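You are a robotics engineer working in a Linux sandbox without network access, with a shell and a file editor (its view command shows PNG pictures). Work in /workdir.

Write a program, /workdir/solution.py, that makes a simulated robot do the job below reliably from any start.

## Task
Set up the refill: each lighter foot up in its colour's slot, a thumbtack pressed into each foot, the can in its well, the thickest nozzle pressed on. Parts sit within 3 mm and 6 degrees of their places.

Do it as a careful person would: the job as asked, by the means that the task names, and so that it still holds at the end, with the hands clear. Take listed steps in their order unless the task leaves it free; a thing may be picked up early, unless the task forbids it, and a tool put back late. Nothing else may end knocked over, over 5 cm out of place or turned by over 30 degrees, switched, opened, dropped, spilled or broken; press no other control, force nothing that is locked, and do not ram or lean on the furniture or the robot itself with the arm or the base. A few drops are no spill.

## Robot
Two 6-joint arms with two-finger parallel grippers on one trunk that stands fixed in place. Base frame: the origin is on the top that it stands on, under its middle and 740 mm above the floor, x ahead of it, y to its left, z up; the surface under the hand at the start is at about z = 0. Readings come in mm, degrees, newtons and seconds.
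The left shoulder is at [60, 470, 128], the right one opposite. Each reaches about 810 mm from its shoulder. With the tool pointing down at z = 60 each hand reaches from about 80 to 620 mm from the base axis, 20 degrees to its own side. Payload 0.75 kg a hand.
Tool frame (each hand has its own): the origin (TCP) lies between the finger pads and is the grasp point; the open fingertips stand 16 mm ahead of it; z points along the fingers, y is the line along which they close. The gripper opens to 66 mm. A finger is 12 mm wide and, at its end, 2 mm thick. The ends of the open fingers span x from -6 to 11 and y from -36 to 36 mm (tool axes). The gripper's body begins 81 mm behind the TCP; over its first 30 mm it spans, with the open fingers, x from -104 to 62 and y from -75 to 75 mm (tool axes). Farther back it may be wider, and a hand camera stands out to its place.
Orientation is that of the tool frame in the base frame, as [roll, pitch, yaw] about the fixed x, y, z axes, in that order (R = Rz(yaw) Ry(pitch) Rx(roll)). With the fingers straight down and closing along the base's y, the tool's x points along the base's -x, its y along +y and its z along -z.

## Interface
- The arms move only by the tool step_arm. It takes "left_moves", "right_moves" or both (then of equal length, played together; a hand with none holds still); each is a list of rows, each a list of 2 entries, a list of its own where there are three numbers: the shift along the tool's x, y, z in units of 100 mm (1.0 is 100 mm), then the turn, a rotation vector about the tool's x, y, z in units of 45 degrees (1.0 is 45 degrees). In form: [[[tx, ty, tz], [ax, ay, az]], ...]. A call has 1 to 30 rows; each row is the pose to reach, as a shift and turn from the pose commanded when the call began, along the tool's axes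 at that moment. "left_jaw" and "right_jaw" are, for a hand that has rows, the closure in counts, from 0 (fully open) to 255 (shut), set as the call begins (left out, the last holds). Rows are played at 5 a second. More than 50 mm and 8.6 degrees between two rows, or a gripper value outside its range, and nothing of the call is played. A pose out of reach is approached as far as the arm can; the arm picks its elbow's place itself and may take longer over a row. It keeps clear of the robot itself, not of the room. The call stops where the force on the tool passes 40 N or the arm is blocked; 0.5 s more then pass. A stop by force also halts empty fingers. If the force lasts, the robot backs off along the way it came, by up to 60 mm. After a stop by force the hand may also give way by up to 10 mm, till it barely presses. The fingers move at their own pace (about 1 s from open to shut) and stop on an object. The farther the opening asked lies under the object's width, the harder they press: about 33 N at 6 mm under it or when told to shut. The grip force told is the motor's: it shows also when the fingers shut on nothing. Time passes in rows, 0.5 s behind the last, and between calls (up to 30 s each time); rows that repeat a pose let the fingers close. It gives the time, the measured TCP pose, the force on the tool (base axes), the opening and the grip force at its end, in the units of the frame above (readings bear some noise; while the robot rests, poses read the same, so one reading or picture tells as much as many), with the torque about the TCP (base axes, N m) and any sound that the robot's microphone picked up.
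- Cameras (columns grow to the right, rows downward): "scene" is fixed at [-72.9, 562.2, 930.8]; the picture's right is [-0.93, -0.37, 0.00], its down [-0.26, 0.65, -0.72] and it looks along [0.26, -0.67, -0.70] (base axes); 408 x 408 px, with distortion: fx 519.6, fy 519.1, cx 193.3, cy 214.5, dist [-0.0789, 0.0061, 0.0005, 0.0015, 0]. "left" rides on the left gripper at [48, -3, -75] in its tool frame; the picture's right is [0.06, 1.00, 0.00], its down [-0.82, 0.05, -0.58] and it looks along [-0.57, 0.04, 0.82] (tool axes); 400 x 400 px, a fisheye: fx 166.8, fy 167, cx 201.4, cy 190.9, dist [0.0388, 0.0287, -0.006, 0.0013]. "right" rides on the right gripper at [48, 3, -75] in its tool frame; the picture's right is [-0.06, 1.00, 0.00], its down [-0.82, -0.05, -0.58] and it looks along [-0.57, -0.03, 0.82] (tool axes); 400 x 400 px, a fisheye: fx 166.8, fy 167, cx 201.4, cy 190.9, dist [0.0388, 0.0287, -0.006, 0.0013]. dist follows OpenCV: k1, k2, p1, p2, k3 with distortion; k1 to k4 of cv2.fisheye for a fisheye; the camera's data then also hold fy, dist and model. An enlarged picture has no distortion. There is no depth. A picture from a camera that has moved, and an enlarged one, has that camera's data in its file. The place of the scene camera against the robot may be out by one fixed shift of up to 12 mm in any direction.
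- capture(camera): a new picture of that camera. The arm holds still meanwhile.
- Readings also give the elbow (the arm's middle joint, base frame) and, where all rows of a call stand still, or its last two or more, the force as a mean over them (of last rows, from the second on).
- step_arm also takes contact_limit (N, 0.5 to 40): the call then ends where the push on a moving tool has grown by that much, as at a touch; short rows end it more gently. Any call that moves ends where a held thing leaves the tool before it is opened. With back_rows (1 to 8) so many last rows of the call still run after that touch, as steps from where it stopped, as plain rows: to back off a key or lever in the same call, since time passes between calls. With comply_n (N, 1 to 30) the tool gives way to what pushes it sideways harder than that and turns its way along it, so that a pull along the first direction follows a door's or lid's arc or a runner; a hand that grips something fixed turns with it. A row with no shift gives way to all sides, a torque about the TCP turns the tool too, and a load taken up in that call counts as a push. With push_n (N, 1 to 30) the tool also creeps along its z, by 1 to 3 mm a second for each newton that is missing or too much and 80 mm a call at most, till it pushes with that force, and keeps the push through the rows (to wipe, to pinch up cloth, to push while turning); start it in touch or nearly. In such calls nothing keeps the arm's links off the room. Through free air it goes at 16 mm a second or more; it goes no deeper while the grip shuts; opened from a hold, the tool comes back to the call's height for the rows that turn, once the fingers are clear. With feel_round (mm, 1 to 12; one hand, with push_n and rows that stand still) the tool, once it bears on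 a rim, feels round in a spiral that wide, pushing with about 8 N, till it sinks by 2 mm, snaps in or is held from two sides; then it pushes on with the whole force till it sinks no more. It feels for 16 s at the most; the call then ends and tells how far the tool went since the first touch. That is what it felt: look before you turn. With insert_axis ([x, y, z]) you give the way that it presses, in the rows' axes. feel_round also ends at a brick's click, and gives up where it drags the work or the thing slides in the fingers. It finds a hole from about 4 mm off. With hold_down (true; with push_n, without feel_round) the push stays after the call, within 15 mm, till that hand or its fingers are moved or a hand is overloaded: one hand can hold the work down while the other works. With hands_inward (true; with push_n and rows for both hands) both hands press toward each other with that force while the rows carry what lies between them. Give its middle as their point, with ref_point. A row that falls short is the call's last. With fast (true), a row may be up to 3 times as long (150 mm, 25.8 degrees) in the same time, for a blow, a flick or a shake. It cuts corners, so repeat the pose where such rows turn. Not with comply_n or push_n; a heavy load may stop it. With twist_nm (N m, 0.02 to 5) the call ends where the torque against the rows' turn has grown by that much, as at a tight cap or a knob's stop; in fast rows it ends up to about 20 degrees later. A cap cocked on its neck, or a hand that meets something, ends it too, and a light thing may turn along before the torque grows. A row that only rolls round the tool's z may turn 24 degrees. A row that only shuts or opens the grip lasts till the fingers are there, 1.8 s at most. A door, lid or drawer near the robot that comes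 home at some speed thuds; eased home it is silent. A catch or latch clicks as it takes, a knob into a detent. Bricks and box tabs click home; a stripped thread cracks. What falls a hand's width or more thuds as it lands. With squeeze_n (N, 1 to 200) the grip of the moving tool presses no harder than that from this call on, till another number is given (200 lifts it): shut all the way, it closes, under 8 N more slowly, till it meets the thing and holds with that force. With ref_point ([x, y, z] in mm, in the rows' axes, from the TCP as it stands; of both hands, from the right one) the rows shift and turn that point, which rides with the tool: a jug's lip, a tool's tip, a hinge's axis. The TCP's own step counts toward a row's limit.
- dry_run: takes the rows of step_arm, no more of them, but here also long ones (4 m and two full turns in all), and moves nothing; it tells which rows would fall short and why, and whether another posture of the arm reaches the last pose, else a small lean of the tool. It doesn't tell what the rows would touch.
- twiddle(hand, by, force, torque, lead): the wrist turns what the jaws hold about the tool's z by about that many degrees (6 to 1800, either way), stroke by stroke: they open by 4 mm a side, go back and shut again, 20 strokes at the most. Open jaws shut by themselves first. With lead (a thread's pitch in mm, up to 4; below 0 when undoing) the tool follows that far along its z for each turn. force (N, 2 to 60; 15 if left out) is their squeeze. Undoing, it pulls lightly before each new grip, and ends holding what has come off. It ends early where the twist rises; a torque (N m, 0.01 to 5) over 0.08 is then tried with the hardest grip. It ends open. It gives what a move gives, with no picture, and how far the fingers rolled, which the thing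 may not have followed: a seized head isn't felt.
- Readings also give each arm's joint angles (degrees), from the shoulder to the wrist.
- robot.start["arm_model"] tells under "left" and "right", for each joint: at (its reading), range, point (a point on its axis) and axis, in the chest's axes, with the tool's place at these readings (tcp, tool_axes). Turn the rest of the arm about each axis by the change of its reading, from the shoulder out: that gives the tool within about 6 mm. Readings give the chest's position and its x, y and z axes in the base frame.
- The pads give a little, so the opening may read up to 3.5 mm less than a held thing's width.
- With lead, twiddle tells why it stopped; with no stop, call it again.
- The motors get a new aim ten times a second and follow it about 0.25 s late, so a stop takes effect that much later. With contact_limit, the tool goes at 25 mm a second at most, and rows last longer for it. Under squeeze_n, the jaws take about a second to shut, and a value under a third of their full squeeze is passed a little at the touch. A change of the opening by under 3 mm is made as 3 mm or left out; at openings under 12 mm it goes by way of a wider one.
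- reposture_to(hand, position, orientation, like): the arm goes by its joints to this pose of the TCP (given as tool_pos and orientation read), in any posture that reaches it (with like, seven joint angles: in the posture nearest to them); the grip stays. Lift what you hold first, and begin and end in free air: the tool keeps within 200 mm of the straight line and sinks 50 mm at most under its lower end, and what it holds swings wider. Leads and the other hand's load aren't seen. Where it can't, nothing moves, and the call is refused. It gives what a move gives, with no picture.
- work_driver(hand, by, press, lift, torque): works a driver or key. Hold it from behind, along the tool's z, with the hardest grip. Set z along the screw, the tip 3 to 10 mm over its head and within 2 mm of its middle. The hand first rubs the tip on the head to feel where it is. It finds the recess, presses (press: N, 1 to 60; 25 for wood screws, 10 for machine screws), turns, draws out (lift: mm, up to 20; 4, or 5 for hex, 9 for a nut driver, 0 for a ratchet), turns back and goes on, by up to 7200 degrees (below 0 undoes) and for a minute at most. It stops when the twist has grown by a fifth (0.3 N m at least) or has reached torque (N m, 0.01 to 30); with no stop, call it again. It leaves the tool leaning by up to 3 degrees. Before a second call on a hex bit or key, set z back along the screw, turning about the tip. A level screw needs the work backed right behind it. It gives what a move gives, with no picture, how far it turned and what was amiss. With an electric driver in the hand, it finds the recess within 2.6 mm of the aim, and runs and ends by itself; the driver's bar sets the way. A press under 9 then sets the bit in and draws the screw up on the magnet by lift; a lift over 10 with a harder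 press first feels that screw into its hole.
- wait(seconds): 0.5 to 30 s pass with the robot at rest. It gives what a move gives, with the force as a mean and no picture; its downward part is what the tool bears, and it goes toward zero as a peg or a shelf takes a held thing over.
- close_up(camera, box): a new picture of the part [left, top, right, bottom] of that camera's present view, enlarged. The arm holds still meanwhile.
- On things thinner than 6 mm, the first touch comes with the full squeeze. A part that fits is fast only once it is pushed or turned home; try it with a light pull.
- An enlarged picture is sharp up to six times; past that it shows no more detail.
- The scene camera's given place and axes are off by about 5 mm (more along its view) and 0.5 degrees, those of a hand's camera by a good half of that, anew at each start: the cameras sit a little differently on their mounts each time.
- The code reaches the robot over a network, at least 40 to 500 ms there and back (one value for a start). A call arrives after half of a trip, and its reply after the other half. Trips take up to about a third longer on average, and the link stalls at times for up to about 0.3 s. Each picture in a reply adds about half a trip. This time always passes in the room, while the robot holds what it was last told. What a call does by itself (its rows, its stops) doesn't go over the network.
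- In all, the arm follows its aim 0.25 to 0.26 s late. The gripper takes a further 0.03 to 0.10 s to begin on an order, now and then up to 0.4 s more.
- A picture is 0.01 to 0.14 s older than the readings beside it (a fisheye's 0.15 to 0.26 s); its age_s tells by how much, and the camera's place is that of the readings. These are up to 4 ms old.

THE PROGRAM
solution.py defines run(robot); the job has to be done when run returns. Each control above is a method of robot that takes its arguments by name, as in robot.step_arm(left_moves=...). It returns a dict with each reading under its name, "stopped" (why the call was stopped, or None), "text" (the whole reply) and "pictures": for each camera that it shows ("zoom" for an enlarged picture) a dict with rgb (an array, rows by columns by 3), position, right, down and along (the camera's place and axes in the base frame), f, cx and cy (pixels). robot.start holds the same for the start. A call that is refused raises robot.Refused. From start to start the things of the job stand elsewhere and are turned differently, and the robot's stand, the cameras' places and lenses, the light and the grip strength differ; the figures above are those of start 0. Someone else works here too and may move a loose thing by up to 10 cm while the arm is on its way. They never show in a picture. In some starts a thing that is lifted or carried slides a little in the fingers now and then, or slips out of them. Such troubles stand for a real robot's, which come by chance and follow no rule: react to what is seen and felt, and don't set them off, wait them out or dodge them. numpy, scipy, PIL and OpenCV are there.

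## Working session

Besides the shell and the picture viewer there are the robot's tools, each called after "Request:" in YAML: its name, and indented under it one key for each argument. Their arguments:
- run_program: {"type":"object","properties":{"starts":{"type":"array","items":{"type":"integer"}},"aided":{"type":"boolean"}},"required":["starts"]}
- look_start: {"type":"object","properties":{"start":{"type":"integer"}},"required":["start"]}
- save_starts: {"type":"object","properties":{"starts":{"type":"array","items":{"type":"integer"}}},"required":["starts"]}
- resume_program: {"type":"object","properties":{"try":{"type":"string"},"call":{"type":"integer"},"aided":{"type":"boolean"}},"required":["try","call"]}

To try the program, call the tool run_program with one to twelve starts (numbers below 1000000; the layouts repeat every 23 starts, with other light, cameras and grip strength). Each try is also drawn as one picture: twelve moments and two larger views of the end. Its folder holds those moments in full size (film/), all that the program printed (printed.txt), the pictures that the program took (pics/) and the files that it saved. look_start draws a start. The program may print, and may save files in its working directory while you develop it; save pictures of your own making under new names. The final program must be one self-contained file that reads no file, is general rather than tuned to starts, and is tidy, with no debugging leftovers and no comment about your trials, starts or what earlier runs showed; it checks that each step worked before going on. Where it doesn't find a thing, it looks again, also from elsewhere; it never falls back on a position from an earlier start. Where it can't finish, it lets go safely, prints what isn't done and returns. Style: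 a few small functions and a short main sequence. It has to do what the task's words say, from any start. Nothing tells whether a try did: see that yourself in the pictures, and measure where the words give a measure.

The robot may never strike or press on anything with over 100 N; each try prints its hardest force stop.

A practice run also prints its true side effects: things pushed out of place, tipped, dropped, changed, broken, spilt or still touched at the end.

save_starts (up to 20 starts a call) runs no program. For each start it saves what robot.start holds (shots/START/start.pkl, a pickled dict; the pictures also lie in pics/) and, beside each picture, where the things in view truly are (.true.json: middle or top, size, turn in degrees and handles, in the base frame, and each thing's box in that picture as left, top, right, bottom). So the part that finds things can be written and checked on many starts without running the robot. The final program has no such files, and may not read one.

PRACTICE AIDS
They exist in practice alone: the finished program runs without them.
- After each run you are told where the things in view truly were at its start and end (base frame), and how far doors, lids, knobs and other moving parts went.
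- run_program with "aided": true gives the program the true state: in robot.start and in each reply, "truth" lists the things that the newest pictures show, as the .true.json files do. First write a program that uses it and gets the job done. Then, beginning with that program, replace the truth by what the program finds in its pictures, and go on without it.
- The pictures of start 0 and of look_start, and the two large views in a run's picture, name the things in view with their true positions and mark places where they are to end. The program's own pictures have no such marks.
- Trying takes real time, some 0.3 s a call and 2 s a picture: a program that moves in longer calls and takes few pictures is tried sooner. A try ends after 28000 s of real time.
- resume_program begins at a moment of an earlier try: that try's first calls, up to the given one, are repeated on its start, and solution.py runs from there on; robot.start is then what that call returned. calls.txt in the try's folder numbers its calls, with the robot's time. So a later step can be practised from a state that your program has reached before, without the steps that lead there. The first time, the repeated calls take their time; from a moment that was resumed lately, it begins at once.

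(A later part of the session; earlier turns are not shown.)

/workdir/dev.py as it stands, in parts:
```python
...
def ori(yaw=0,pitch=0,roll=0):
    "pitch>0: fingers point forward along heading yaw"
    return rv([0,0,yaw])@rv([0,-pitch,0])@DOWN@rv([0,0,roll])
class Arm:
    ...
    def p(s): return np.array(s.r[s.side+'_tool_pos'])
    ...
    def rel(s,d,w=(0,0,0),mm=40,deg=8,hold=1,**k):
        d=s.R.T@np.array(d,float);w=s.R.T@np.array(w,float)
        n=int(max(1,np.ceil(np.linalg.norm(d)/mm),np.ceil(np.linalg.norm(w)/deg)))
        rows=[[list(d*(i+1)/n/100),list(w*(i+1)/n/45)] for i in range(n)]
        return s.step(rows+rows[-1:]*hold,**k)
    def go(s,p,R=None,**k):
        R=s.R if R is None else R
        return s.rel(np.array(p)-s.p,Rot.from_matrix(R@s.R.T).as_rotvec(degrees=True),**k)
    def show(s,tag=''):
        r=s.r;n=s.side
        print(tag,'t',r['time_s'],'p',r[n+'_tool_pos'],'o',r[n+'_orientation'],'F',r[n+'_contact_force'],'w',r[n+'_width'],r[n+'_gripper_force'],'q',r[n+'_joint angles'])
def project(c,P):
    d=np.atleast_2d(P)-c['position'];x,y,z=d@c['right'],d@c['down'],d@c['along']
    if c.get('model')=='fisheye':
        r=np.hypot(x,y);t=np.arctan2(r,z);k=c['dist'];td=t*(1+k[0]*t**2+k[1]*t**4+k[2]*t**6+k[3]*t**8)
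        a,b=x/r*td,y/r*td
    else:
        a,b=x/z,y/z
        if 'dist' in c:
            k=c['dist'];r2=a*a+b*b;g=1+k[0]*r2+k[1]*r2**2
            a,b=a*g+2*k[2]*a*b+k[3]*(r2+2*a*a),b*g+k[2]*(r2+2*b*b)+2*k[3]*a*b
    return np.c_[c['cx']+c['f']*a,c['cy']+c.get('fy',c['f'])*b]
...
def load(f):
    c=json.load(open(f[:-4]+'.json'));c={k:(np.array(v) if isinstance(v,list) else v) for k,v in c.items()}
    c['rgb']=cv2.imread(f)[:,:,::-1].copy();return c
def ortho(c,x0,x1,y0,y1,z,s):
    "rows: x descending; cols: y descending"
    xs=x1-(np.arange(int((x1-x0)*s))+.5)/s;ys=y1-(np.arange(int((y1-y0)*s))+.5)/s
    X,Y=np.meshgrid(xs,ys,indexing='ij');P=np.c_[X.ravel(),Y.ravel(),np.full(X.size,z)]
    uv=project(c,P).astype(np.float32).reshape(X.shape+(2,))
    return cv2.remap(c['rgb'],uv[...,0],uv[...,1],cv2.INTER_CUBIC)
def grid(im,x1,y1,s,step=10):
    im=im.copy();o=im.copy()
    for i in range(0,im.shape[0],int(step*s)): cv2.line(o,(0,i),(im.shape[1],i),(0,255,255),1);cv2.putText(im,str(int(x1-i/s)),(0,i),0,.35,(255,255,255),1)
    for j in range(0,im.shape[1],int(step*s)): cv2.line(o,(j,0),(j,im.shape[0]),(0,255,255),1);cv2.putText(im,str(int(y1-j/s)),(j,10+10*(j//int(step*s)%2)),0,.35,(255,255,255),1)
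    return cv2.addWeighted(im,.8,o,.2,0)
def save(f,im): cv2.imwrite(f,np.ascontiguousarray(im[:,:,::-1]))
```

View /workdir/tmp/a.png

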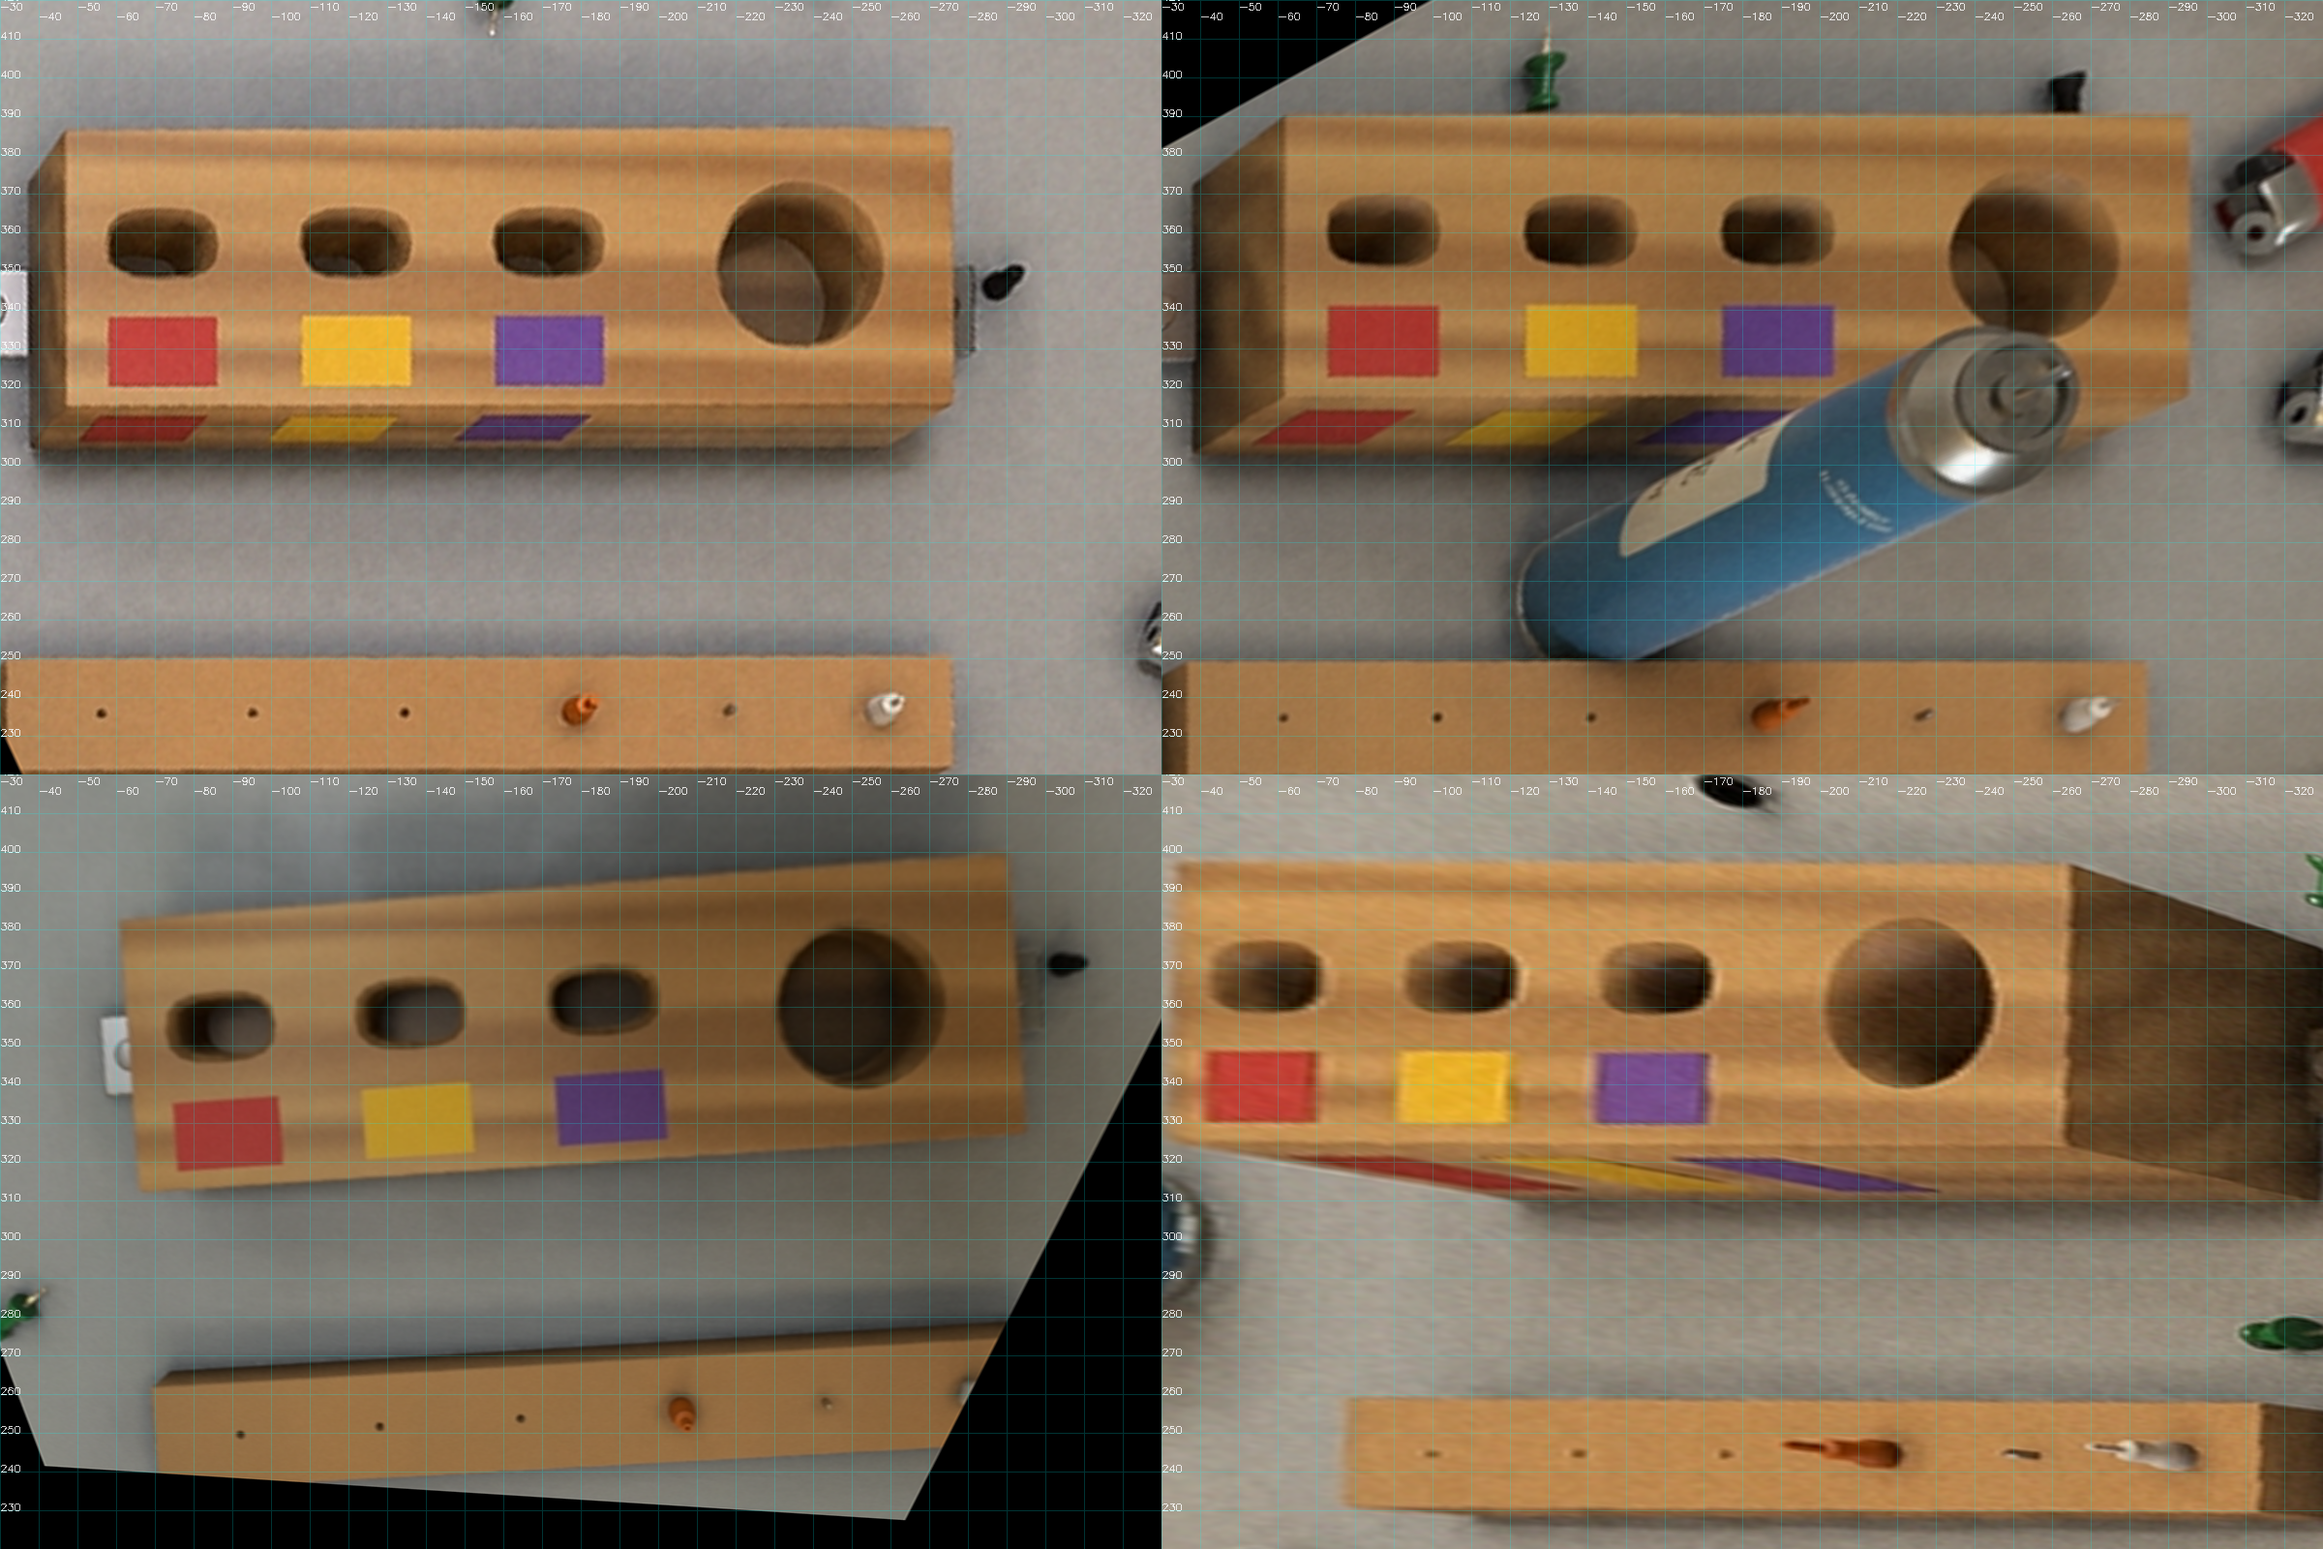

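```bash
cd /workdir; cat > cal0.py <<'E'
from dev import *
from scipy.optimize import least_squares
from scipy.ndimage import map_coordinates, gaussian_filter1d
import sys
def rect(x0,x1,y0,y1,z,step,sides='xXyY',m=1.5):
    P=[];N=[]
    for s in sides:
        if s in 'xX':
            n=max(2,int((round(y1-y0,-1)-2*m)/step));t=np.linspace(y0+m,y1-m,n);P+=[[x0 if s=='x' else x1,y,z] for y in t];N+=[[-1 if s=='x' else 1,0,0]]*n
        else:
            n=max(2,int((round(x1-x0,-1)-2*m)/step));t=np.linspace(x0+m,x1-m,n);P+=[[x,y0 if s=='y' else y1,z] for x in t];N+=[[0,-1 if s=='y' else 1,0]]*n
    return np.array(P,float),np.array(N,float)
G0=dict(h=35,px=333.,pw=18.,pl=28.,rx0=319.,rx1=391.,ry0=-290.,ry1=-60.,py=-85.,sx0=230.,sx1=260.,sy0=-287.,sy1=-45.,sh=14.,ph=0.3)
def model(g):
    parts=[rect(g['px']-g['pw']/2,g['px']+g['pw']/2,g['py']-50*i-g['pl']/2,g['py']-50*i+g['pl']/2,g['h']+g['ph'],3) for i in range(3)]
    parts.append(rect(g['rx0'],g['rx1'],g['ry0'],g['ry1'],g['h'],5))
    parts.append(rect(g['sx0'],g['sx1'],g['sy0'],g['sy1'],g['sh'],6))
    return np.vstack([p[0] for p in parts]),np.vstack([p[1] for p in parts]),np.concatenate([np.full(len(p[0]),i) for i,p in enumerate(parts)])
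def moved(c,x):
    R=Rot.from_rotvec(x[3:6],degrees=True).as_matrix();d=dict(c)
    d['position']=c['position']+x[:3]
    for k in ('right','down','along'): d[k]=R@c[k]
    return d
def fixaxes(c):
    M=np.c_[c['right'],c['down'],c['along']];U,_,V=np.linalg.svd(M);M=U@V
    c=dict(c);c['right'],c['down'],c['along']=M.T;return c
def edges(c,P,N,w):
    im=c['rgb'].astype(float);uv=project(c,P);T=np.cross(N,[0,0,1]);t=project(c,P+T*.1)-uv;n=np.c_[t[:,1],-t[:,0]];n/=np.linalg.norm(n,axis=1)[:,None]
    s=np.arange(-w-2,w+2.01,.5);Q=uv[:,None]+n[:,None]*s[None,:,None]
    pr=np.stack([map_coordinates(im[...,k],[Q[...,1],Q[...,0]],order=1,mode='nearest') for k in range(3)],-1)
    g=np.linalg.norm(gaussian_filter1d(pr,1.5,axis=1,order=1),axis=2)
    i=np.argmax((g*np.exp(-(s/w)**2*.5))[:,4:-4],1)+4;r=np.arange(len(P))
    a,b,cc=g[r,i-1],g[r,i],g[r,i+1];off=s[i]+.25*np.clip((a-cc)/(a-2*b+cc-1e-9),-1,1)
    ok=(b>2)&(Q.min((1,2))>1)&(Q.max((1,2))<im.shape[0]-2)&((P-c['position'])@c['along']>20)
    return uv+n*off[:,None],n,ok
def hsvmask(im,name):
    h=cv2.cvtColor(im,cv2.COLOR_RGB2HSV).astype(int);H,S,V=h[...,0],h[...,1],h[...,2]
    return {'r':((H<6)|(H>172))&(S>120),'y':(H>18)&(H<32)&(S>175),'p':(H>120)&(H<155)&(S>70)}[name]
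def init(c):
    im=ortho(c,290,420,-260,-20,35,2);P=[];U=[]
    for i,nm in enumerate('ryp'):
        m=cv2.morphologyEx(hsvmask(im,nm).astype(np.uint8),cv2.MORPH_OPEN,np.ones((7,7)))
        n,l,st,ce=cv2.connectedComponentsWithStats(m)
        k=[j for j in range(1,n) if st[j,4]>1100];k=min(k,key=lambda j:ce[j,1])
        U.append([420-ce[k,1]/2,-20-ce[k,0]/2,35]);P.append([G0['px'],G0['py']-50*i,35])
    uv=project(c,np.array(U))
    return least_squares(lambda x:np.r_[(project(moved(c,x),P)-uv).ravel(),x[:3]/8,x[3:]/3],np.zeros(6)).x
def fit(cs,x,g,ws=(10,6,4,3,2)):
    P,N,I=model(g)
    for w in ws:
        E=[edges(moved(c,x),P,N,w if 'model' not in c else max(1.5,w/2)) for c in cs]
        f=lambda x:np.concatenate([((project(moved(c,x),P)-e)*n).sum(1)[ok] for c,(e,n,ok) in zip(cs,E)])
        x=least_squares(f,x,loss='cauchy',f_scale=w/6).x
    return x,E,np.median(np.abs(f(x)))
if __name__=='__main__':
    D=[]
    for s in (8,15):
        st,log=pickle.load(open(f'runs/007_start{s}/log.pkl','rb'))
        for r,c,z in log:
            c,z=fixaxes(c),fixaxes(z)
            for k in ('position','right','down','along'): z[k]=c[k]
            try: x=init(c)
            except Exception as e: print('fail',e);continue
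            x,E,res=fit([c,z],x,G0);print(s,x,round(res,2));D.append([s,r,[c,z],x])
    g=dict(G0);keys=[k for k in g if k not in('h','px','py','ph')]
    for it in range(5):
        Es=[]
        for d in D:
            d[3],E,res=fit(d[2],d[3],g,(5,3,2) if it<2 else (2,));Es.append(E)
        # Schur-free: joint Gauss-Newton
        def f(v,d,E):
            gg=dict(g);gg.update(zip(keys,v[6:]));P,_,_=model(gg)
            return np.concatenate([((project(moved(c,v[:6]),P)-e)*n).sum(1)[ok] for c,(e,n,ok) in zip(d[2],E)])
        H=0;b=0;rs=[]
        for d,E in zip(D,Es):
            v=np.r_[d[3],[g[k] for k in keys]];r=f(v,d,E);J=np.array([(f(v+np.eye(len(v))[i]*1e-3,d,E)-r)/1e-3 for i in range(len(v))]).T
            w=1/np.sqrt(1+(r/.5)**2);J*=w[:,None];rs.append(np.median(abs(r)));r=r*w
            A,B=J[:,:6],J[:,6:];B=B-A@np.linalg.lstsq(A,B,rcond=None)[0];H=H+B.T@B;b=b+B.T@r
        for k,dv in zip(keys,np.linalg.solve(H,b)): g[k]-=dv
        print({k:round(float(v),2) for k,v in g.items()},np.mean(rs))
    pickle.dump((D,g),open('tmp/cal0.pkl','wb'))
E
python3 cal0.py
```

```text
8 [ 5.48 -8.34  1.03  2.07  1.06 -4.09] 0.15
8 [ 4.66 -8.46  0.92  2.14  0.91 -4.59] 0.18
8 [ 3.44 -7.63  0.14  2.37  1.08 -4.29] 0.13
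8 [ 1.14 -6.44 -0.8   2.34  1.23 -4.22] 0.13
8 [-0.94 -6.73 -1.42  2.33  1.45 -4.26] 0.21
8 [ 0.1  -6.66  1.2   3.17  1.98 -4.5 ] 0.16
8 [-0.43 -6.79  0.86  3.31  1.22 -4.35] 0.16
8 [ 0.83 -7.73  0.6   3.06  0.8  -4.19] 0.18
8 [-1.63 -9.08 -3.08  3.56  0.83 -3.67] 0.23
8 [-2.64 -8.06 -2.57  4.06  1.47 -3.69] 0.2
8 [-2.12 -7.16  0.85  3.99  1.66 -4.33] 0.17
8 [ 4.62 -7.57 -3.39  1.26  0.73 -3.42] 0.26
8 [  6.26 -10.17  -0.84   0.97   0.91  -3.75] 0.17
8 [  5.42 -10.29   1.5    2.08   0.99  -4.35] 0.15
8 [  5.13 -11.48   2.07   1.9    1.22  -4.37] 0.13
8 [ 2.12 -9.92  1.03  2.68  0.65 -4.  ] 0.19
8 [ 5.37 -8.34  0.92  2.07  1.09 -4.1 ] 0.16
15 [ 2.93 -8.69  7.45 -0.    0.62 -0.56] 0.15
fail min() iterable argument is empty
15 [  1.2  -10.56   7.36   0.18   0.59  -0.61] 0.12
15 [  1.07 -11.44   7.54   0.07   0.65  -0.57] 0.15
15 [  1.12 -12.83   7.55  -0.08   0.62  -0.5 ] 0.2
fail min() iterable argument is empty
fail min() iterable argument is empty
fail min() iterable argument is empty
fail min() iterable argument is empty
fail min() iterable argument is empty
fail min() iterable argument is empty
15 [ 2.48 -9.48  6.81 -0.17  0.69 -0.54] 0.16
fail min() iterable argument is empty
fail min() iterable argument is empty
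fail min() iterable argument is empty
15 [-0.9  -7.82  5.7   0.07 -0.13 -0.5 ] 0.23
15 [ 2.62 -8.91  7.61  0.01  0.61 -0.57] 0.16
{'h': 35.0, 'px': 333.0, 'pw': 18.02, 'pl': 28.02, 'rx0': 319.09, 'rx1': 390.84, 'ry0': -289.75, 'ry1': -60.22, 'py': -85.0, 'sx0': 230.45, 'sx1': 260.04, 'sy0': -286.47, 'sy1': -45.54, 'sh': 13.49, 'ph': 0.3} 0.1718152392659901
{'h': 35.0, 'px': 333.0, 'pw': 18.02, 'pl': 28.03, 'rx0': 319.12, 'rx1': 390.79, 'ry0': -289.68, 'ry1': -60.29, 'py': -85.0, 'sx0': 230.49, 'sx1': 260.01, 'sy0': -286.18, 'sy1': -45.97, 'sh': 13.23, 'ph': 0.3} 0.1517721212900857
{'h': 35.0, 'px': 333.0, 'pw': 18.02, 'pl': 28.03, 'rx0': 319.13, 'rx1': 390.78, 'ry0': -289.66, 'ry1': -60.31, 'py': -85.0, 'sx0': 230.49, 'sx1': 260.0, 'sy0': -285.89, 'sy1': -46.54, 'sh': 13.13, 'ph': 0.3} 0.14604827079658936
{'h': 35.0, 'px': 333.0, 'pw': 18.02, 'pl': 28.03, 'rx0': 319.13, 'rx1': 390.78, 'ry0': -289.66, 'ry1': -60.31, 'py': -85.0, 'sx0': 230.48, 'sx1': 259.99, 'sy0': -285.68, 'sy1': -47.06, 'sh': 13.07, 'ph': 0.3} 0.14641844706423587
{'h': 35.0, 'px': 333.0, 'pw': 18.02, 'pl': 28.03, 'rx0': 319.13, 'rx1': 390.78, 'ry0': -289.66, 'ry1': -60.31, 'py': -85.0, 'sx0': 230.48, 'sx1': 259.98, 'sy0': -285.62, 'sy1': -47.62, 'sh': 13.05, 'ph': 0.3} 0.1467408159660276
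```

```bash
cd /workdir; cat > cal1.py <<'E'
from cal0 import *
def chain(am,q):
    "joint points/axes (chest frame) at readings q"
    pts=np.array(am['point'],float);ax=np.array(am['axis'],float);tcp=np.array(am['tcp'],float);T=np.array(am['tool_axes'],float)
    for j in [0,1,3,4,5,6]:
        R=rv(ax[j]/np.linalg.norm(ax[j])*(q[j]-am['at'][j]));o=pts[j].copy()
        pts[j+1:]=(pts[j+1:]-o)@R.T+o;ax[j+1:]=ax[j+1:]@R.T;tcp=R@(tcp-o)+o;T=T@R.T
    k=[0,1,3,4,5,6]
    return pts[k]+[0,0,128],ax[k],tcp+[0,0,128],T
if __name__=='__main__':
  D,g=pickle.load(open('tmp/cal0.pkl','rb'))
  for s in (8,15):
    st,_=pickle.load(open(f'runs/007_start{s}/log.pkl','rb'));am=st['arm_model']['right']
    rows=[];ys=[]
    for _,r,cs,x in [d for d in D if d[0]==s]:
        pts,ax,tcp,T=chain(am,r['right_joint angles']);R=rpy(r['right_orientation']);cp=cs[0]['position']
        print(tcp-r['right_tool_pos'],R.T@(cp-r['right_tool_pos']),x,r['right_joint angles'])
        J=np.r_[np.cross(ax,cp-pts).T*np.pi/180,ax.T]
        grav=[np.cross((pts[4]+tcp)/2-pts[j],[0,0,-1])@ax[j]/300 for j in range(6)]
        A=np.c_[J,np.r_[R,np.zeros((3,3))],np.r_[np.zeros((3,3)),R],np.r_[np.eye(3),np.zeros((3,3))],np.r_[np.cross([0,0,1],cp-[355,-175,0])*np.pi/180,0,0,1],(J*grav)[:,1:5]]
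        rows.append(A);ys.append(x)
    W=np.array([1,1,1,3,3,3])/.5
    for name,sg in [('offs',[3]*6+[2]*3+[.3]*3+[10,10,2,2]+[1e-6]*4),('grav',[3]*6+[2]*3+[.3]*3+[10,10,2,2]+[2]*4)]:
        sg=np.array(sg)
        A=np.vstack([a*W[:,None] for a in rows]+[np.diag(1/sg)]);y=np.concatenate([y*W for y in ys]+[np.zeros(len(sg))])
        th=np.linalg.lstsq(A,y,rcond=None)[0];res=np.array([y-a@th for a,y in zip(rows,ys)])
        print(s,name,th,'\nsd',np.sqrt(np.diag(np.linalg.inv(A.T@A))),'\nrms',res.std(0))
    print(res)
E
python3 cal1.py; python3 -c "
from cal0 import *
D,g=pickle.load(open('tmp/cal0.pkl','rb'))
ims=[]
for i in (0,4):
  s,r,cs,x=D[i];c=moved(cs[1],x)
  ims.append(grid(ortho(c,310,400,-300,-50,35,6),400,-50,6))
  ims.append(grid(ortho(c,220,270,-300,-50,13,6),270,-50,6))
save('tmp/a.png',np.vstack(ims))"
```

```text
[-0.21  0.12 -0.19] [ 48.77   2.05 -75.04] [ 3.49 -8.66  0.3   2.16  0.64 -4.07] [41.8, 21.2, 0.0, 62.5, 0.0, 96.7, 41.8]
[ 0.19 -0.2  -0.34] [ 48.86   1.92 -74.84] [ 3.97 -8.48  0.3   2.16  0.73 -4.59] [41.8, 21.1, 0.0, 74.7, 0.1, 84.5, 41.7]
[-0.23 -0.21 -0.26] [ 49.08   2.67 -74.9 ] [ 1.81 -7.75 -0.59  2.41  0.69 -4.27] [44.4, 23.6, 0.0, 64.5, 0.0, 92.0, 14.2]
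[-0.27  0.37  0.32] [ 48.89   3.23 -75.21] [-0.66 -6.93 -1.55  2.47  0.81 -4.22] [47.6, 23.9, 0.0, 63.8, -0.1, 92.3, -13.0]
[ 0.04 -0.   -0.26] [ 48.49   4.02 -75.09] [-2.57 -7.22 -2.17  2.46  1.07 -4.26] [50.2, 21.8, 0.0, 67.4, 0.0, 90.9, -39.9]
[ 0.38 -0.03  0.2 ] [ 48.74   3.23 -75.76] [-0.96 -6.56  0.24  3.22  1.7  -4.52] [43.0, -0.5, 0.0, 98.7, 6.6, 62.3, -18.8]
[-0.07 -0.11  0.1 ] [ 48.86   2.76 -75.38] [ 0.1  -6.64  0.37  3.29  1.32 -4.36] [49.4, -0.6, 0.0, 98.6, -7.3, 63.2, 21.8]
[-0.1   0.11  0.16] [ 48.96   2.07 -75.45] [ 1.87 -7.83  0.41  3.07  1.04 -4.17] [54.5, 3.9, 0.0, 93.5, -17.2, 71.4, 58.5]
[-0.08 -0.14 -0.03] [ 48.59   1.6  -75.96] [-0.57 -8.55 -1.5   3.4   1.29 -3.76] [71.2, -3.6, 0.0, 111.7, -42.4, 64.5, 87.7]
[ 0.06 -0.18 -0.33] [ 48.56   2.69 -76.25] [-1.54 -7.57 -1.12  3.9   1.92 -3.78] [61.1, -16.7, 0.0, 125.0, -33.1, 42.9, 54.4]
[-0.29 -0.05  0.01] [ 48.6    3.18 -76.02] [-0.98 -7.02  1.12  3.96  1.98 -4.33] [42.8, -20.0, 0.0, 127.9, 8.6, 32.7, -12.7]
[ 0.02 -0.09  0.65] [ 49.02   3.2  -75.53] [ 3.04 -8.04 -3.46  1.36  0.34 -3.45] [46.8, 54.6, 0.0, 14.6, -0.9, 125.3, -3.7]
[-0.23 -0.13 -0.4 ] [ 48.48   1.76 -74.72] [  4.13 -10.43  -0.52   1.05   0.42  -3.78] [33.6, 47.7, 0.0, 29.8, 12.7, 118.8, 38.1]
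[ 0.07 -0.33  0.04] [ 47.95   1.58 -75.15] [  4.21 -10.19   0.86   2.08   0.72  -4.35] [40.2, 15.2, 0.0, 76.4, -0.2, 88.3, 70.3]
[0.13 0.29 0.7 ] [ 47.09   1.57 -75.4 ] [  3.36 -11.32   1.39   1.9    0.81  -4.38] [40.0, 10.6, 0.0, 83.5, 0.1, 85.7, 99.9]
[ 0.19 -0.08 -0.12] [ 47.86   1.54 -75.23] [ 2.05 -9.72  0.28  2.63  0.6  -4.01] [56.6, 10.6, 0.0, 84.1, -20.1, 84.2, 88.1]
[-0.26 -0.07  0.18] [ 48.76   1.85 -75.12] [ 3.28 -8.78  0.25  2.18  0.66 -4.09] [41.6, 21.0, 0.0, 62.7, 0.3, 96.3, 41.5]
8 offs [-1.22 -0.17  0.12  2.28 -0.75  3.42 -2.91 -1.12 -1.34  0.09 -0.38  0.05 -3.63 -8.23 -2.85  0.4   0.   -0.   -0.   -0.  ] 
sd [1.06 0.08 0.13 0.06 0.13 0.31 0.21 0.32 0.46 0.06 0.06 0.3  5.46 5.46 0.98 1.06 0.   0.   0.   0.  ] 
rms [0.33 0.26 0.42 0.11 0.18 0.05]
8 grav [-1.24 -0.23  1.16  2.3  -0.76  3.42 -2.84 -1.06 -2.34  0.1  -0.31  0.05 -3.35 -7.94 -4.21  0.4  -0.04 -0.94 -1.46 -0.84] 
sd [1.06 0.27 0.65 0.06 0.13 0.31 0.22 0.33 0.56 0.06 0.07 0.3  5.46 5.47 1.05 1.06 0.14 0.59 0.66 0.62] 
rms [0.35 0.25 0.4  0.06 0.09 0.05]
[[ 0.29  0.01  0.22  0.03  0.05 -0.02]
 [ 0.69 -0.33  0.18  0.02  0.13 -0.05]
 [ 0.01 -0.44  0.14  0.13 -0.   -0.04]
 [-0.47  0.09  0.13  0.09 -0.09 -0.01]
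 [-0.48  0.42  0.22  0.05 -0.07  0.02]
 [ 0.34 -0.2   0.05  0.02  0.04  0.04]
 [-0.04 -0.12  0.18 -0.01 -0.01 -0.02]
 [ 0.4  -0.1   0.28 -0.01  0.09 -0.  ]
 [-0.25  0.28 -0.24 -0.02 -0.15 -0.07]
 [-0.05 -0.12 -1.01  0.02 -0.19  0.01]
 [ 0.05 -0.01 -0.34 -0.02 -0.13  0.08]
 [ 0.06  0.39 -0.98 -0.17  0.14 -0.1 ]
 [-0.63  0.12  0.05  0.01 -0.07 -0.08]
 [ 0.43 -0.19  0.09  0.03  0.08  0.02]
 [-0.03  0.45  0.39 -0.08  0.02  0.1 ]
 [-0.39 -0.17  0.26 -0.    0.04  0.03]
 [ 0.08 -0.11  0.12  0.04  0.04 -0.03]]
[ 0.45 -0.19  0.06] [ 48.8    2.72 -75.25] [ 0.63 -8.92  6.71  0.05  0.15 -0.58] [41.6, 21.2, 0.0, 62.5, 0.2, 96.6, 41.7]
[-0.16 -0.12  0.22] [ 48.79   3.3  -75.22] [ -0.64 -10.5    6.64   0.17   0.17  -0.61] [44.5, 23.5, 0.0, 64.5, -0.3, 92.1, 14.4]
[ 0.19 -0.04  0.14] [ 48.43   3.7  -75.14] [ -0.91 -11.7    6.86   0.13   0.19  -0.56] [47.6, 24.2, 0.0, 63.5, -0.2, 92.5, -12.5]
[-0.03  0.16  0.34] [ 47.65   4.04 -75.39] [ -0.51 -13.2    6.75   0.01   0.25  -0.52] [50.3, 21.6, 0.0, 67.3, -0.1, 91.0, -40.0]
[ 0.19  0.4  -0.35] [ 48.36   3.71 -74.95] [ 0.35 -9.78  6.71 -0.12  0.19 -0.54] [46.6, 53.9, 0.0, 14.7, -0.9, 124.4, -3.6]
[ 0.42 -0.19 -0.31] [ 48.33   2.17 -75.45] [-0.69 -7.79  5.15  0.06 -0.1  -0.52] [56.6, 10.7, 0.0, 84.5, -20.3, 83.8, 88.3]
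[ 0.22 -0.02 -0.81] [ 48.6    2.89 -74.65] [ 0.35 -9.15  6.9   0.06  0.15 -0.58] [41.6, 21.3, 0.0, 62.3, 0.1, 96.8, 41.7]
15 offs [-0.76 -0.03  0.19  0.11  0.03  0.66  1.7   1.57 -5.55 -0.09 -0.09 -0.02 -1.56 -7.19  1.67  0.82  0.   -0.    0.   -0.  ] 
sd [1.06 0.18 0.23 0.1  0.24 0.42 0.34 0.45 1.06 0.09 0.1  0.3  5.51 5.5  1.69 1.09 0.   0.   0.   0.  ] 
rms [0.25 0.17 0.24 0.06 0.05 0.03]
15 grav [-0.76  0.03  1.27  0.11  0.04  0.66  1.7   1.56 -5.36 -0.09 -0.11 -0.02 -1.33 -6.97  1.59  0.82 -0.09 -1.03  0.3   0.2 ] 
sd [1.06 0.63 1.16 0.1  0.26 0.42 0.35 0.46 1.16 0.1  0.11 0.3  5.53 5.52 1.72 1.09 0.34 1.11 1.36 1.53] 
rms [0.27 0.17 0.18 0.05 0.04 0.03]
[[ 0.45  0.17  0.04  0.01  0.05 -0.01]
 [ 0.08 -0.26 -0.07  0.08  0.01 -0.04]
 [-0.07 -0.03  0.16  0.04 -0.03  0.01]
 [-0.22 -0.17  0.16 -0.03 -0.04  0.05]
 [ 0.07  0.12 -0.15 -0.03  0.02 -0.  ]
 [-0.47  0.23 -0.29 -0.08 -0.08  0.01]
 [ 0.17 -0.07  0.24  0.02  0.04 -0.02]]
```

View /workdir/tmp/a.png

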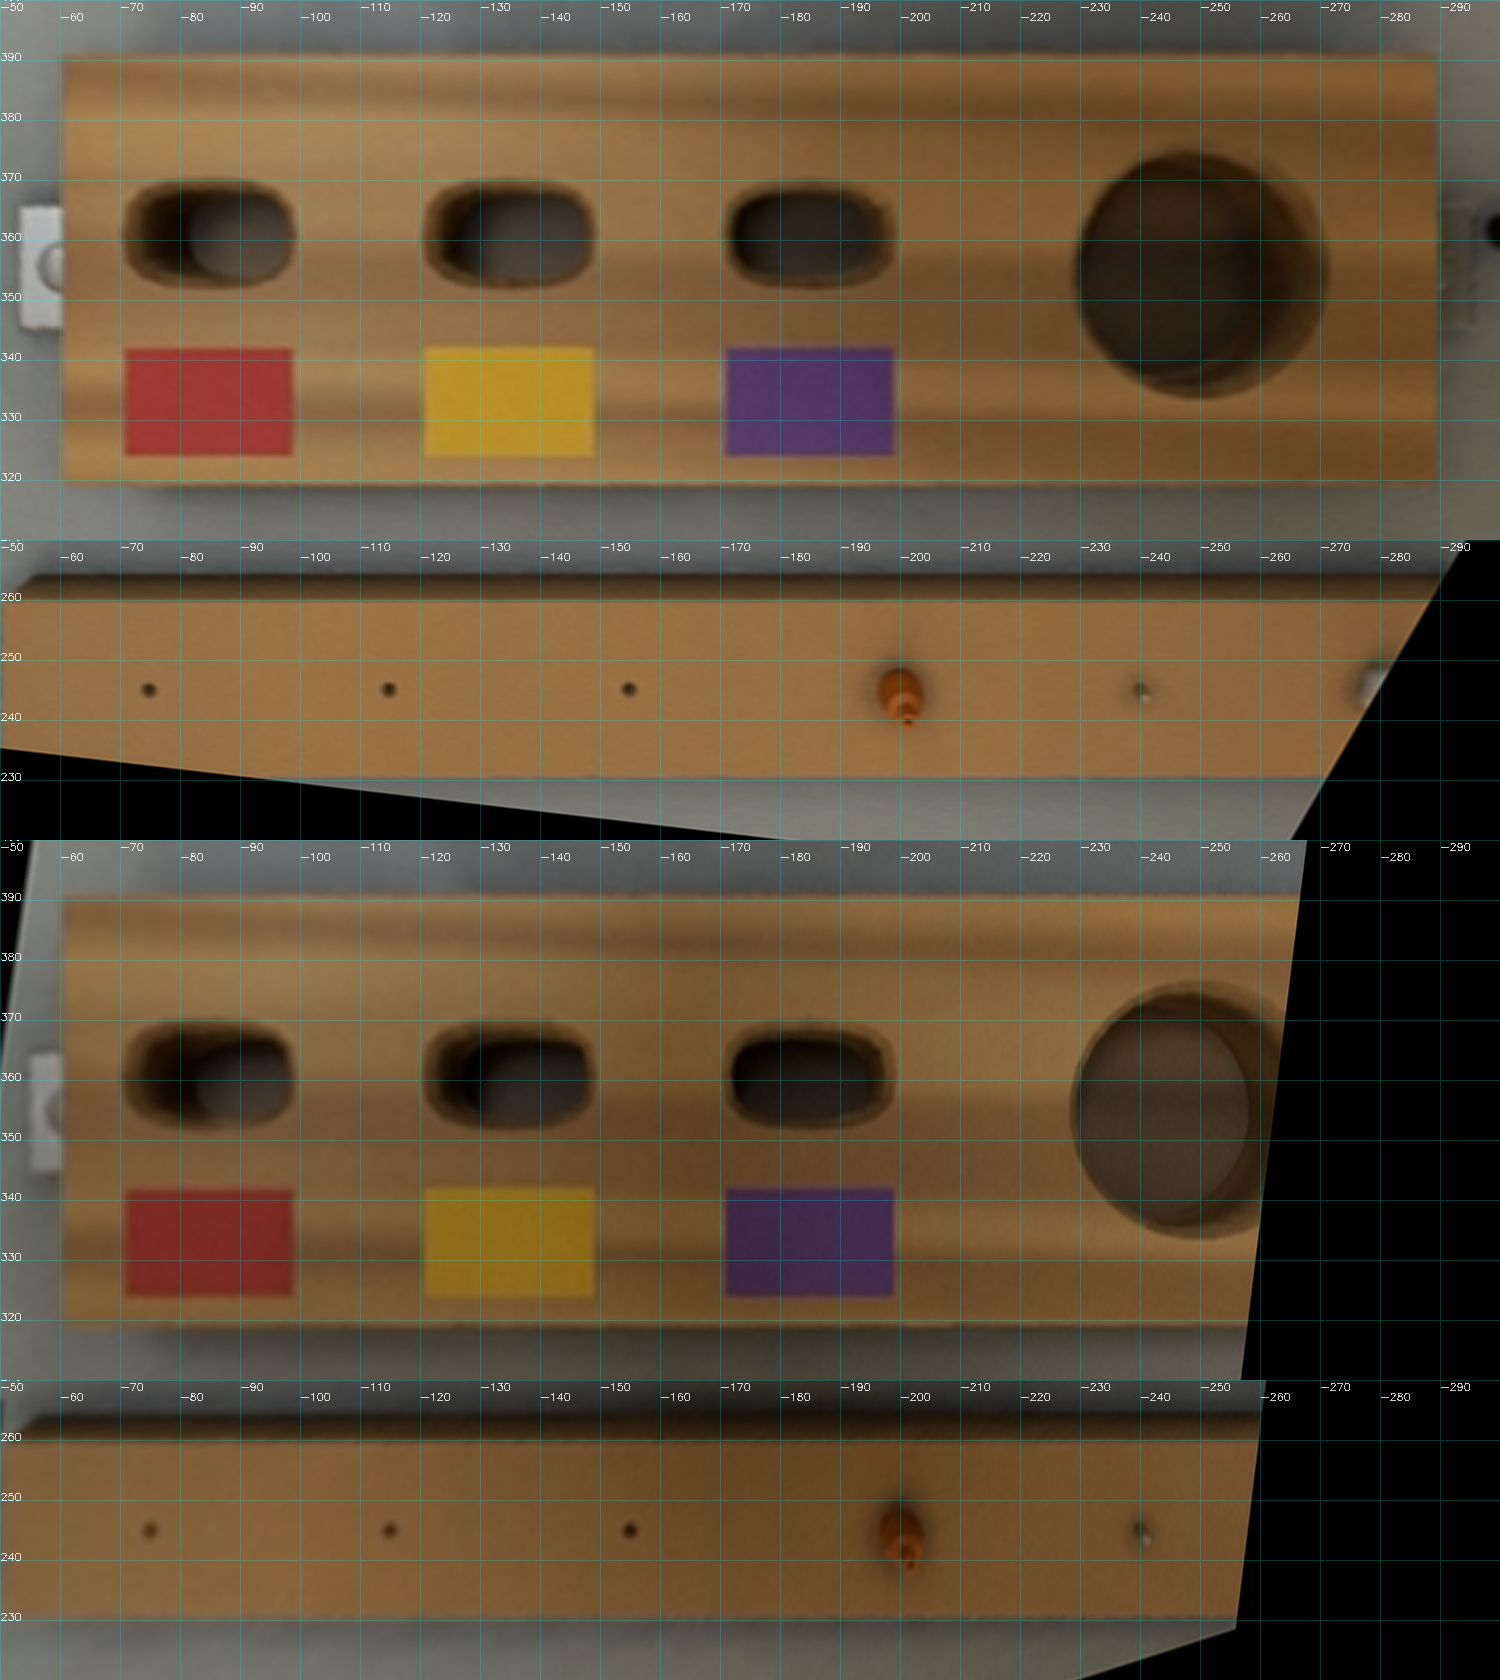

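```bash
cd /workdir; cat > solution.py <<'E'
import sys,os,time,pickle; sys.path.insert(0,'/workdir')
from dev import *
def run(robot):
    a=Arm(robot,'right')
    R=ori(30,40)
    a.go([360,-130,200],R);a.go([360,-130,110],R);a.show()
    p0=a.p
    for i in range(4):
        a.r=robot.wait(seconds=1);print('wait',a.p-p0,a.F)
    for ax in range(3):
        p0=a.p;c=np.zeros(3)
        for s in [.5]*6+[-.5]*8+[2,2,-2,-2,1]:
            d=np.eye(3)[ax]*s;c=c+d;a.rel(d,hold=1);print(ax,c[ax],a.p-p0,a.F,a.r['right_orientation'])
    R=ori(0,0)
    a.go([200,-470,200],R);a.go([300,-500,50],R,jaw=200);a.show()
    for lim in (3,6):
        a.rel([0,0,-45],mm=3,contact_limit=lim,hold=0);a.show('touch');print(a.r['text'])
        a.r=robot.wait(seconds=1);a.show()
        for i in range(6):
            a.rel([0,0,-1]);a.show('down')
        for i in range(8):
            a.rel([0,0,1]);a.show('up')
        a.go([300,-500,50],R);a.show()
    a.go([300,-500,25],R);a.show()
    a.rel([0,0,0],hold=8,push_n=3);a.show('push');print(a.r['text'])
    a.rel([0,0,0],hold=8,push_n=3);a.show('push')
    a.rel([0,0,0],hold=8,push_n=10);a.show('push')
    a.rel([0,0,30]);a.show()
E
```

```text
(no output)
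```

Request:
run_program:
  starts: [8]

```text
start 8: the program ran to its end; ended at 115 s after 104 calls; force stops 0; side effects: none; picture: runs/008_start8/film.png
truly, at the start (base frame, mm): empty lighter middle [168.0, -326.0, 7.0], turned 16.0 degrees; empty lighter middle [256.0, -386.0, 7.0], turned -24.0 degrees; empty lighter middle [370.0, -418.0, 7.0], turned -21.0 degrees; small gas can middle [357.0, 91.0, 70.0], turned -80.0 degrees; thumbtack middle [439.0, -174.0, 4.0], turned -84.0 degrees; thumbtack middle [282.0, 1.0, 4.0], turned 52.0 degrees; burner tube middle [335.0, 295.0, 104.0], turned -90.0 degrees; wind shield middle [335.0, 295.0, 109.0], turned -90.0 degrees; scrap tray middle [265.0, 455.0, 9.0], turned -90.0 degrees; bench burner middle [335.0, 295.0, 38.0], turned -90.0 degrees; burner leaflet middle [614.0, 325.0, 133.0], turned -90.0 degrees; refill leaflet middle [581.0, -310.0, 133.0], turned -92.0 degrees; sooty jet middle [295.0, 165.0, 21.0], turned -90.0 degrees; new jet middle [255.0, 165.0, 21.0], turned -90.0 degrees
truly, at the end (base frame, mm): empty lighter middle [168.0, -326.0, 7.0], turned 16.0 degrees; empty lighter middle [256.0, -386.0, 7.0], turned -24.0 degrees; empty lighter middle [370.0, -418.0, 7.0], turned -21.0 degrees; small gas can middle [357.0, 91.0, 70.0], turned -80.0 degrees; thumbtack middle [447.0, -257.0, 4.0], turned -22.0 degrees; thumbtack middle [439.0, -174.0, 4.0], turned -84.0 degrees; thumbtack middle [282.0, 1.0, 4.0], turned 52.0 degrees; thick adapter nozzle middle [362.0, -308.0, 6.0], turned 161.0 degrees; burner tube middle [335.0, 295.0, 104.0], turned -90.0 degrees; wind shield middle [335.0, 295.0, 109.0], turned -90.0 degrees; scrap tray middle [265.0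, 455.0, 9.0], turned -90.0 degrees; bench burner middle [335.0, 295.0, 38.0], turned -90.0 degrees; burner leaflet middle [614.0, 325.0, 133.0], turned -90.0 degrees; refill leaflet middle [581.0, -310.0, 133.0], turned -92.0 degrees; sooty jet middle [295.0, 165.0, 21.0], turned -90.0 degrees; new jet middle [255.0, 165.0, 21.0], turned -90.0 degrees
8] F [-1.9, 0.8, 13.8] w 13.6 0.0 q [-7.1, -4.8, 0.0, 140.8, -0.1, 42.6, -6.9]
up t 99.9 p [305.6, -500.8, 16.5] o [-179.8, 1.4, 179.8] F [-3.7, 0.7, 9.4] w 13.6 0.1 q [-7.1, -4.8, 0.0, 140.8, -0.1, 42.7, -6.9]
up t 100.8 p [305.6, -500.8, 16.6] o [-179.8, 1.4, 179.8] F [-1.8, 0.4, 4.8] w 13.9 0.1 q [-7.1, -4.8, 0.0, 140.8, -0.1, 42.7, -6.9]
up t 101.8 p [305.6, -500.8, 16.7] o [-179.8, 1.3, 179.8] F [-0.3, -0.7, 0.6] w 13.9 0.1 q [-7.1, -4.8, 0.0, 140.7, -0.1, 42.8, -6.9]
up t 102.7 p [303.7, -500.6, 16.7] o [-179.8, 0.8, 179.8] F [0.6, -0.2, -0.8] w 13.9 0.1 q [-7.1, -4.8, 0.0, 140.7, -0.1, 43.3, -6.9]
up t 103.7 p [303.2, -500.5, 16.6] o [-179.8, 0.6, 179.8] F [0.9, 0.0, -1.8] w 13.9 0.0 q [-7.1, -4.8, 0.0, 140.7, -0.1, 43.5, -6.9]
up t 104.7 p [302.6, -500.4, 16.7] o [-179.9, 0.4, 179.8] F [0.3, 0.1, -3.9] w 13.9 0.1 q [-7.1, -4.8, 0.0, 140.7, -0.1, 43.7, -6.9]
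 t 105.6 p [297.2, -499.4, 47.6] o [-180.0, -0.3, 180.0] F [-1.4, 0.8, -4.1] w 13.9 0.0 q [-7.0, -10.2, 0.0, 138.7, -0.1, 51.9, -7.0]
 t 106.5 p [305.0, -500.8, 31.7] o [-179.9, 0.9, -179.9] F [0.2, -1.0, 2.8] w 13.9 0.0 q [-7.2, -7.1, 0.0, 139.4, 0.0, 46.9, -7.4]
push t 108.9 p [304.9, -501.0, 24.8] o [180.0, 1.1, -179.9] F [2.1, 0.2, 3.8] w 13.9 0.1 q [-7.4, -6.1, 0.0, 140.1, 0.2, 45.0, -7.6]
time_s: 108.9
left_tool_pos: [396.0, 471.0, 271.5]
left_orientation: [179.8, -0.7, 179.9]
left_contact_force: [0.0, 0.7, -0.7]
left_mean force: [0.1, -0.12, -0.22]
left_torque: [0.0, -0.02, -0.02]
left_width: 66.1
left_gripper_force: 0.0
left_joint angles: [-0.1, -3.4, 0.0, 85.7, -0.2, 98.5, -0.2]
left_elbow: [101.0, 470.1, 431.0]
right_tool_pos: [304.9, -501.0, 24.8]
right_orientation: [180.0, 1.1, -179.9]
right_contact_force: [2.1, 0.2, 3.8]
right_mean force: [1.25, -0.07, 3.56]
right_torque: [-0.05, 0.23, 0.03]
right_width: 13.9
right_gripper_force: 0.1
right_joint angles: [-7.4, -6.1, 0.0, 140.1, 0.2, 45.0, -7.6]
right_elbow: [86.9, -473.0, 432.8]
right joints allow a turn about the tool's z of: [180.0, -160.0]
chest position: [-0.1, 0.0, 128.0]
chest axes: [[1.0, 0.0, 0.0], [0.0, 1.0, 0.0], [0.0, 0.0, 1.0]]
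push t 111.3 p [305.3, -500.9, 16.6] o [-180.0, 1.0, 180.0] F [-0.2, 0.2, 5.7] w 13.9 0.1 q [-7.4, -4.6, 0.0, 140.5, 0.2, 43.1, -7.6]
push t 113.6 p [305.2, -500.9, 16.4] o [-180.0, 1.1, -180.0] F [-4.3, 0.1, 16.5] w 13.6 0.0 q [-7.4, -4.6, 0.0, 140.6, 0.2, 43.0, -7.6]
 t 114.6 p [299.7, -500.2, 37.3] o [179.8, -0.2, 180.0] F [0.3, 0.5, -5.3] w 13.9 0.1 q [-7.3, -8.3, 0.0, 139.2, 0.2, 49.4, -7.6]
```

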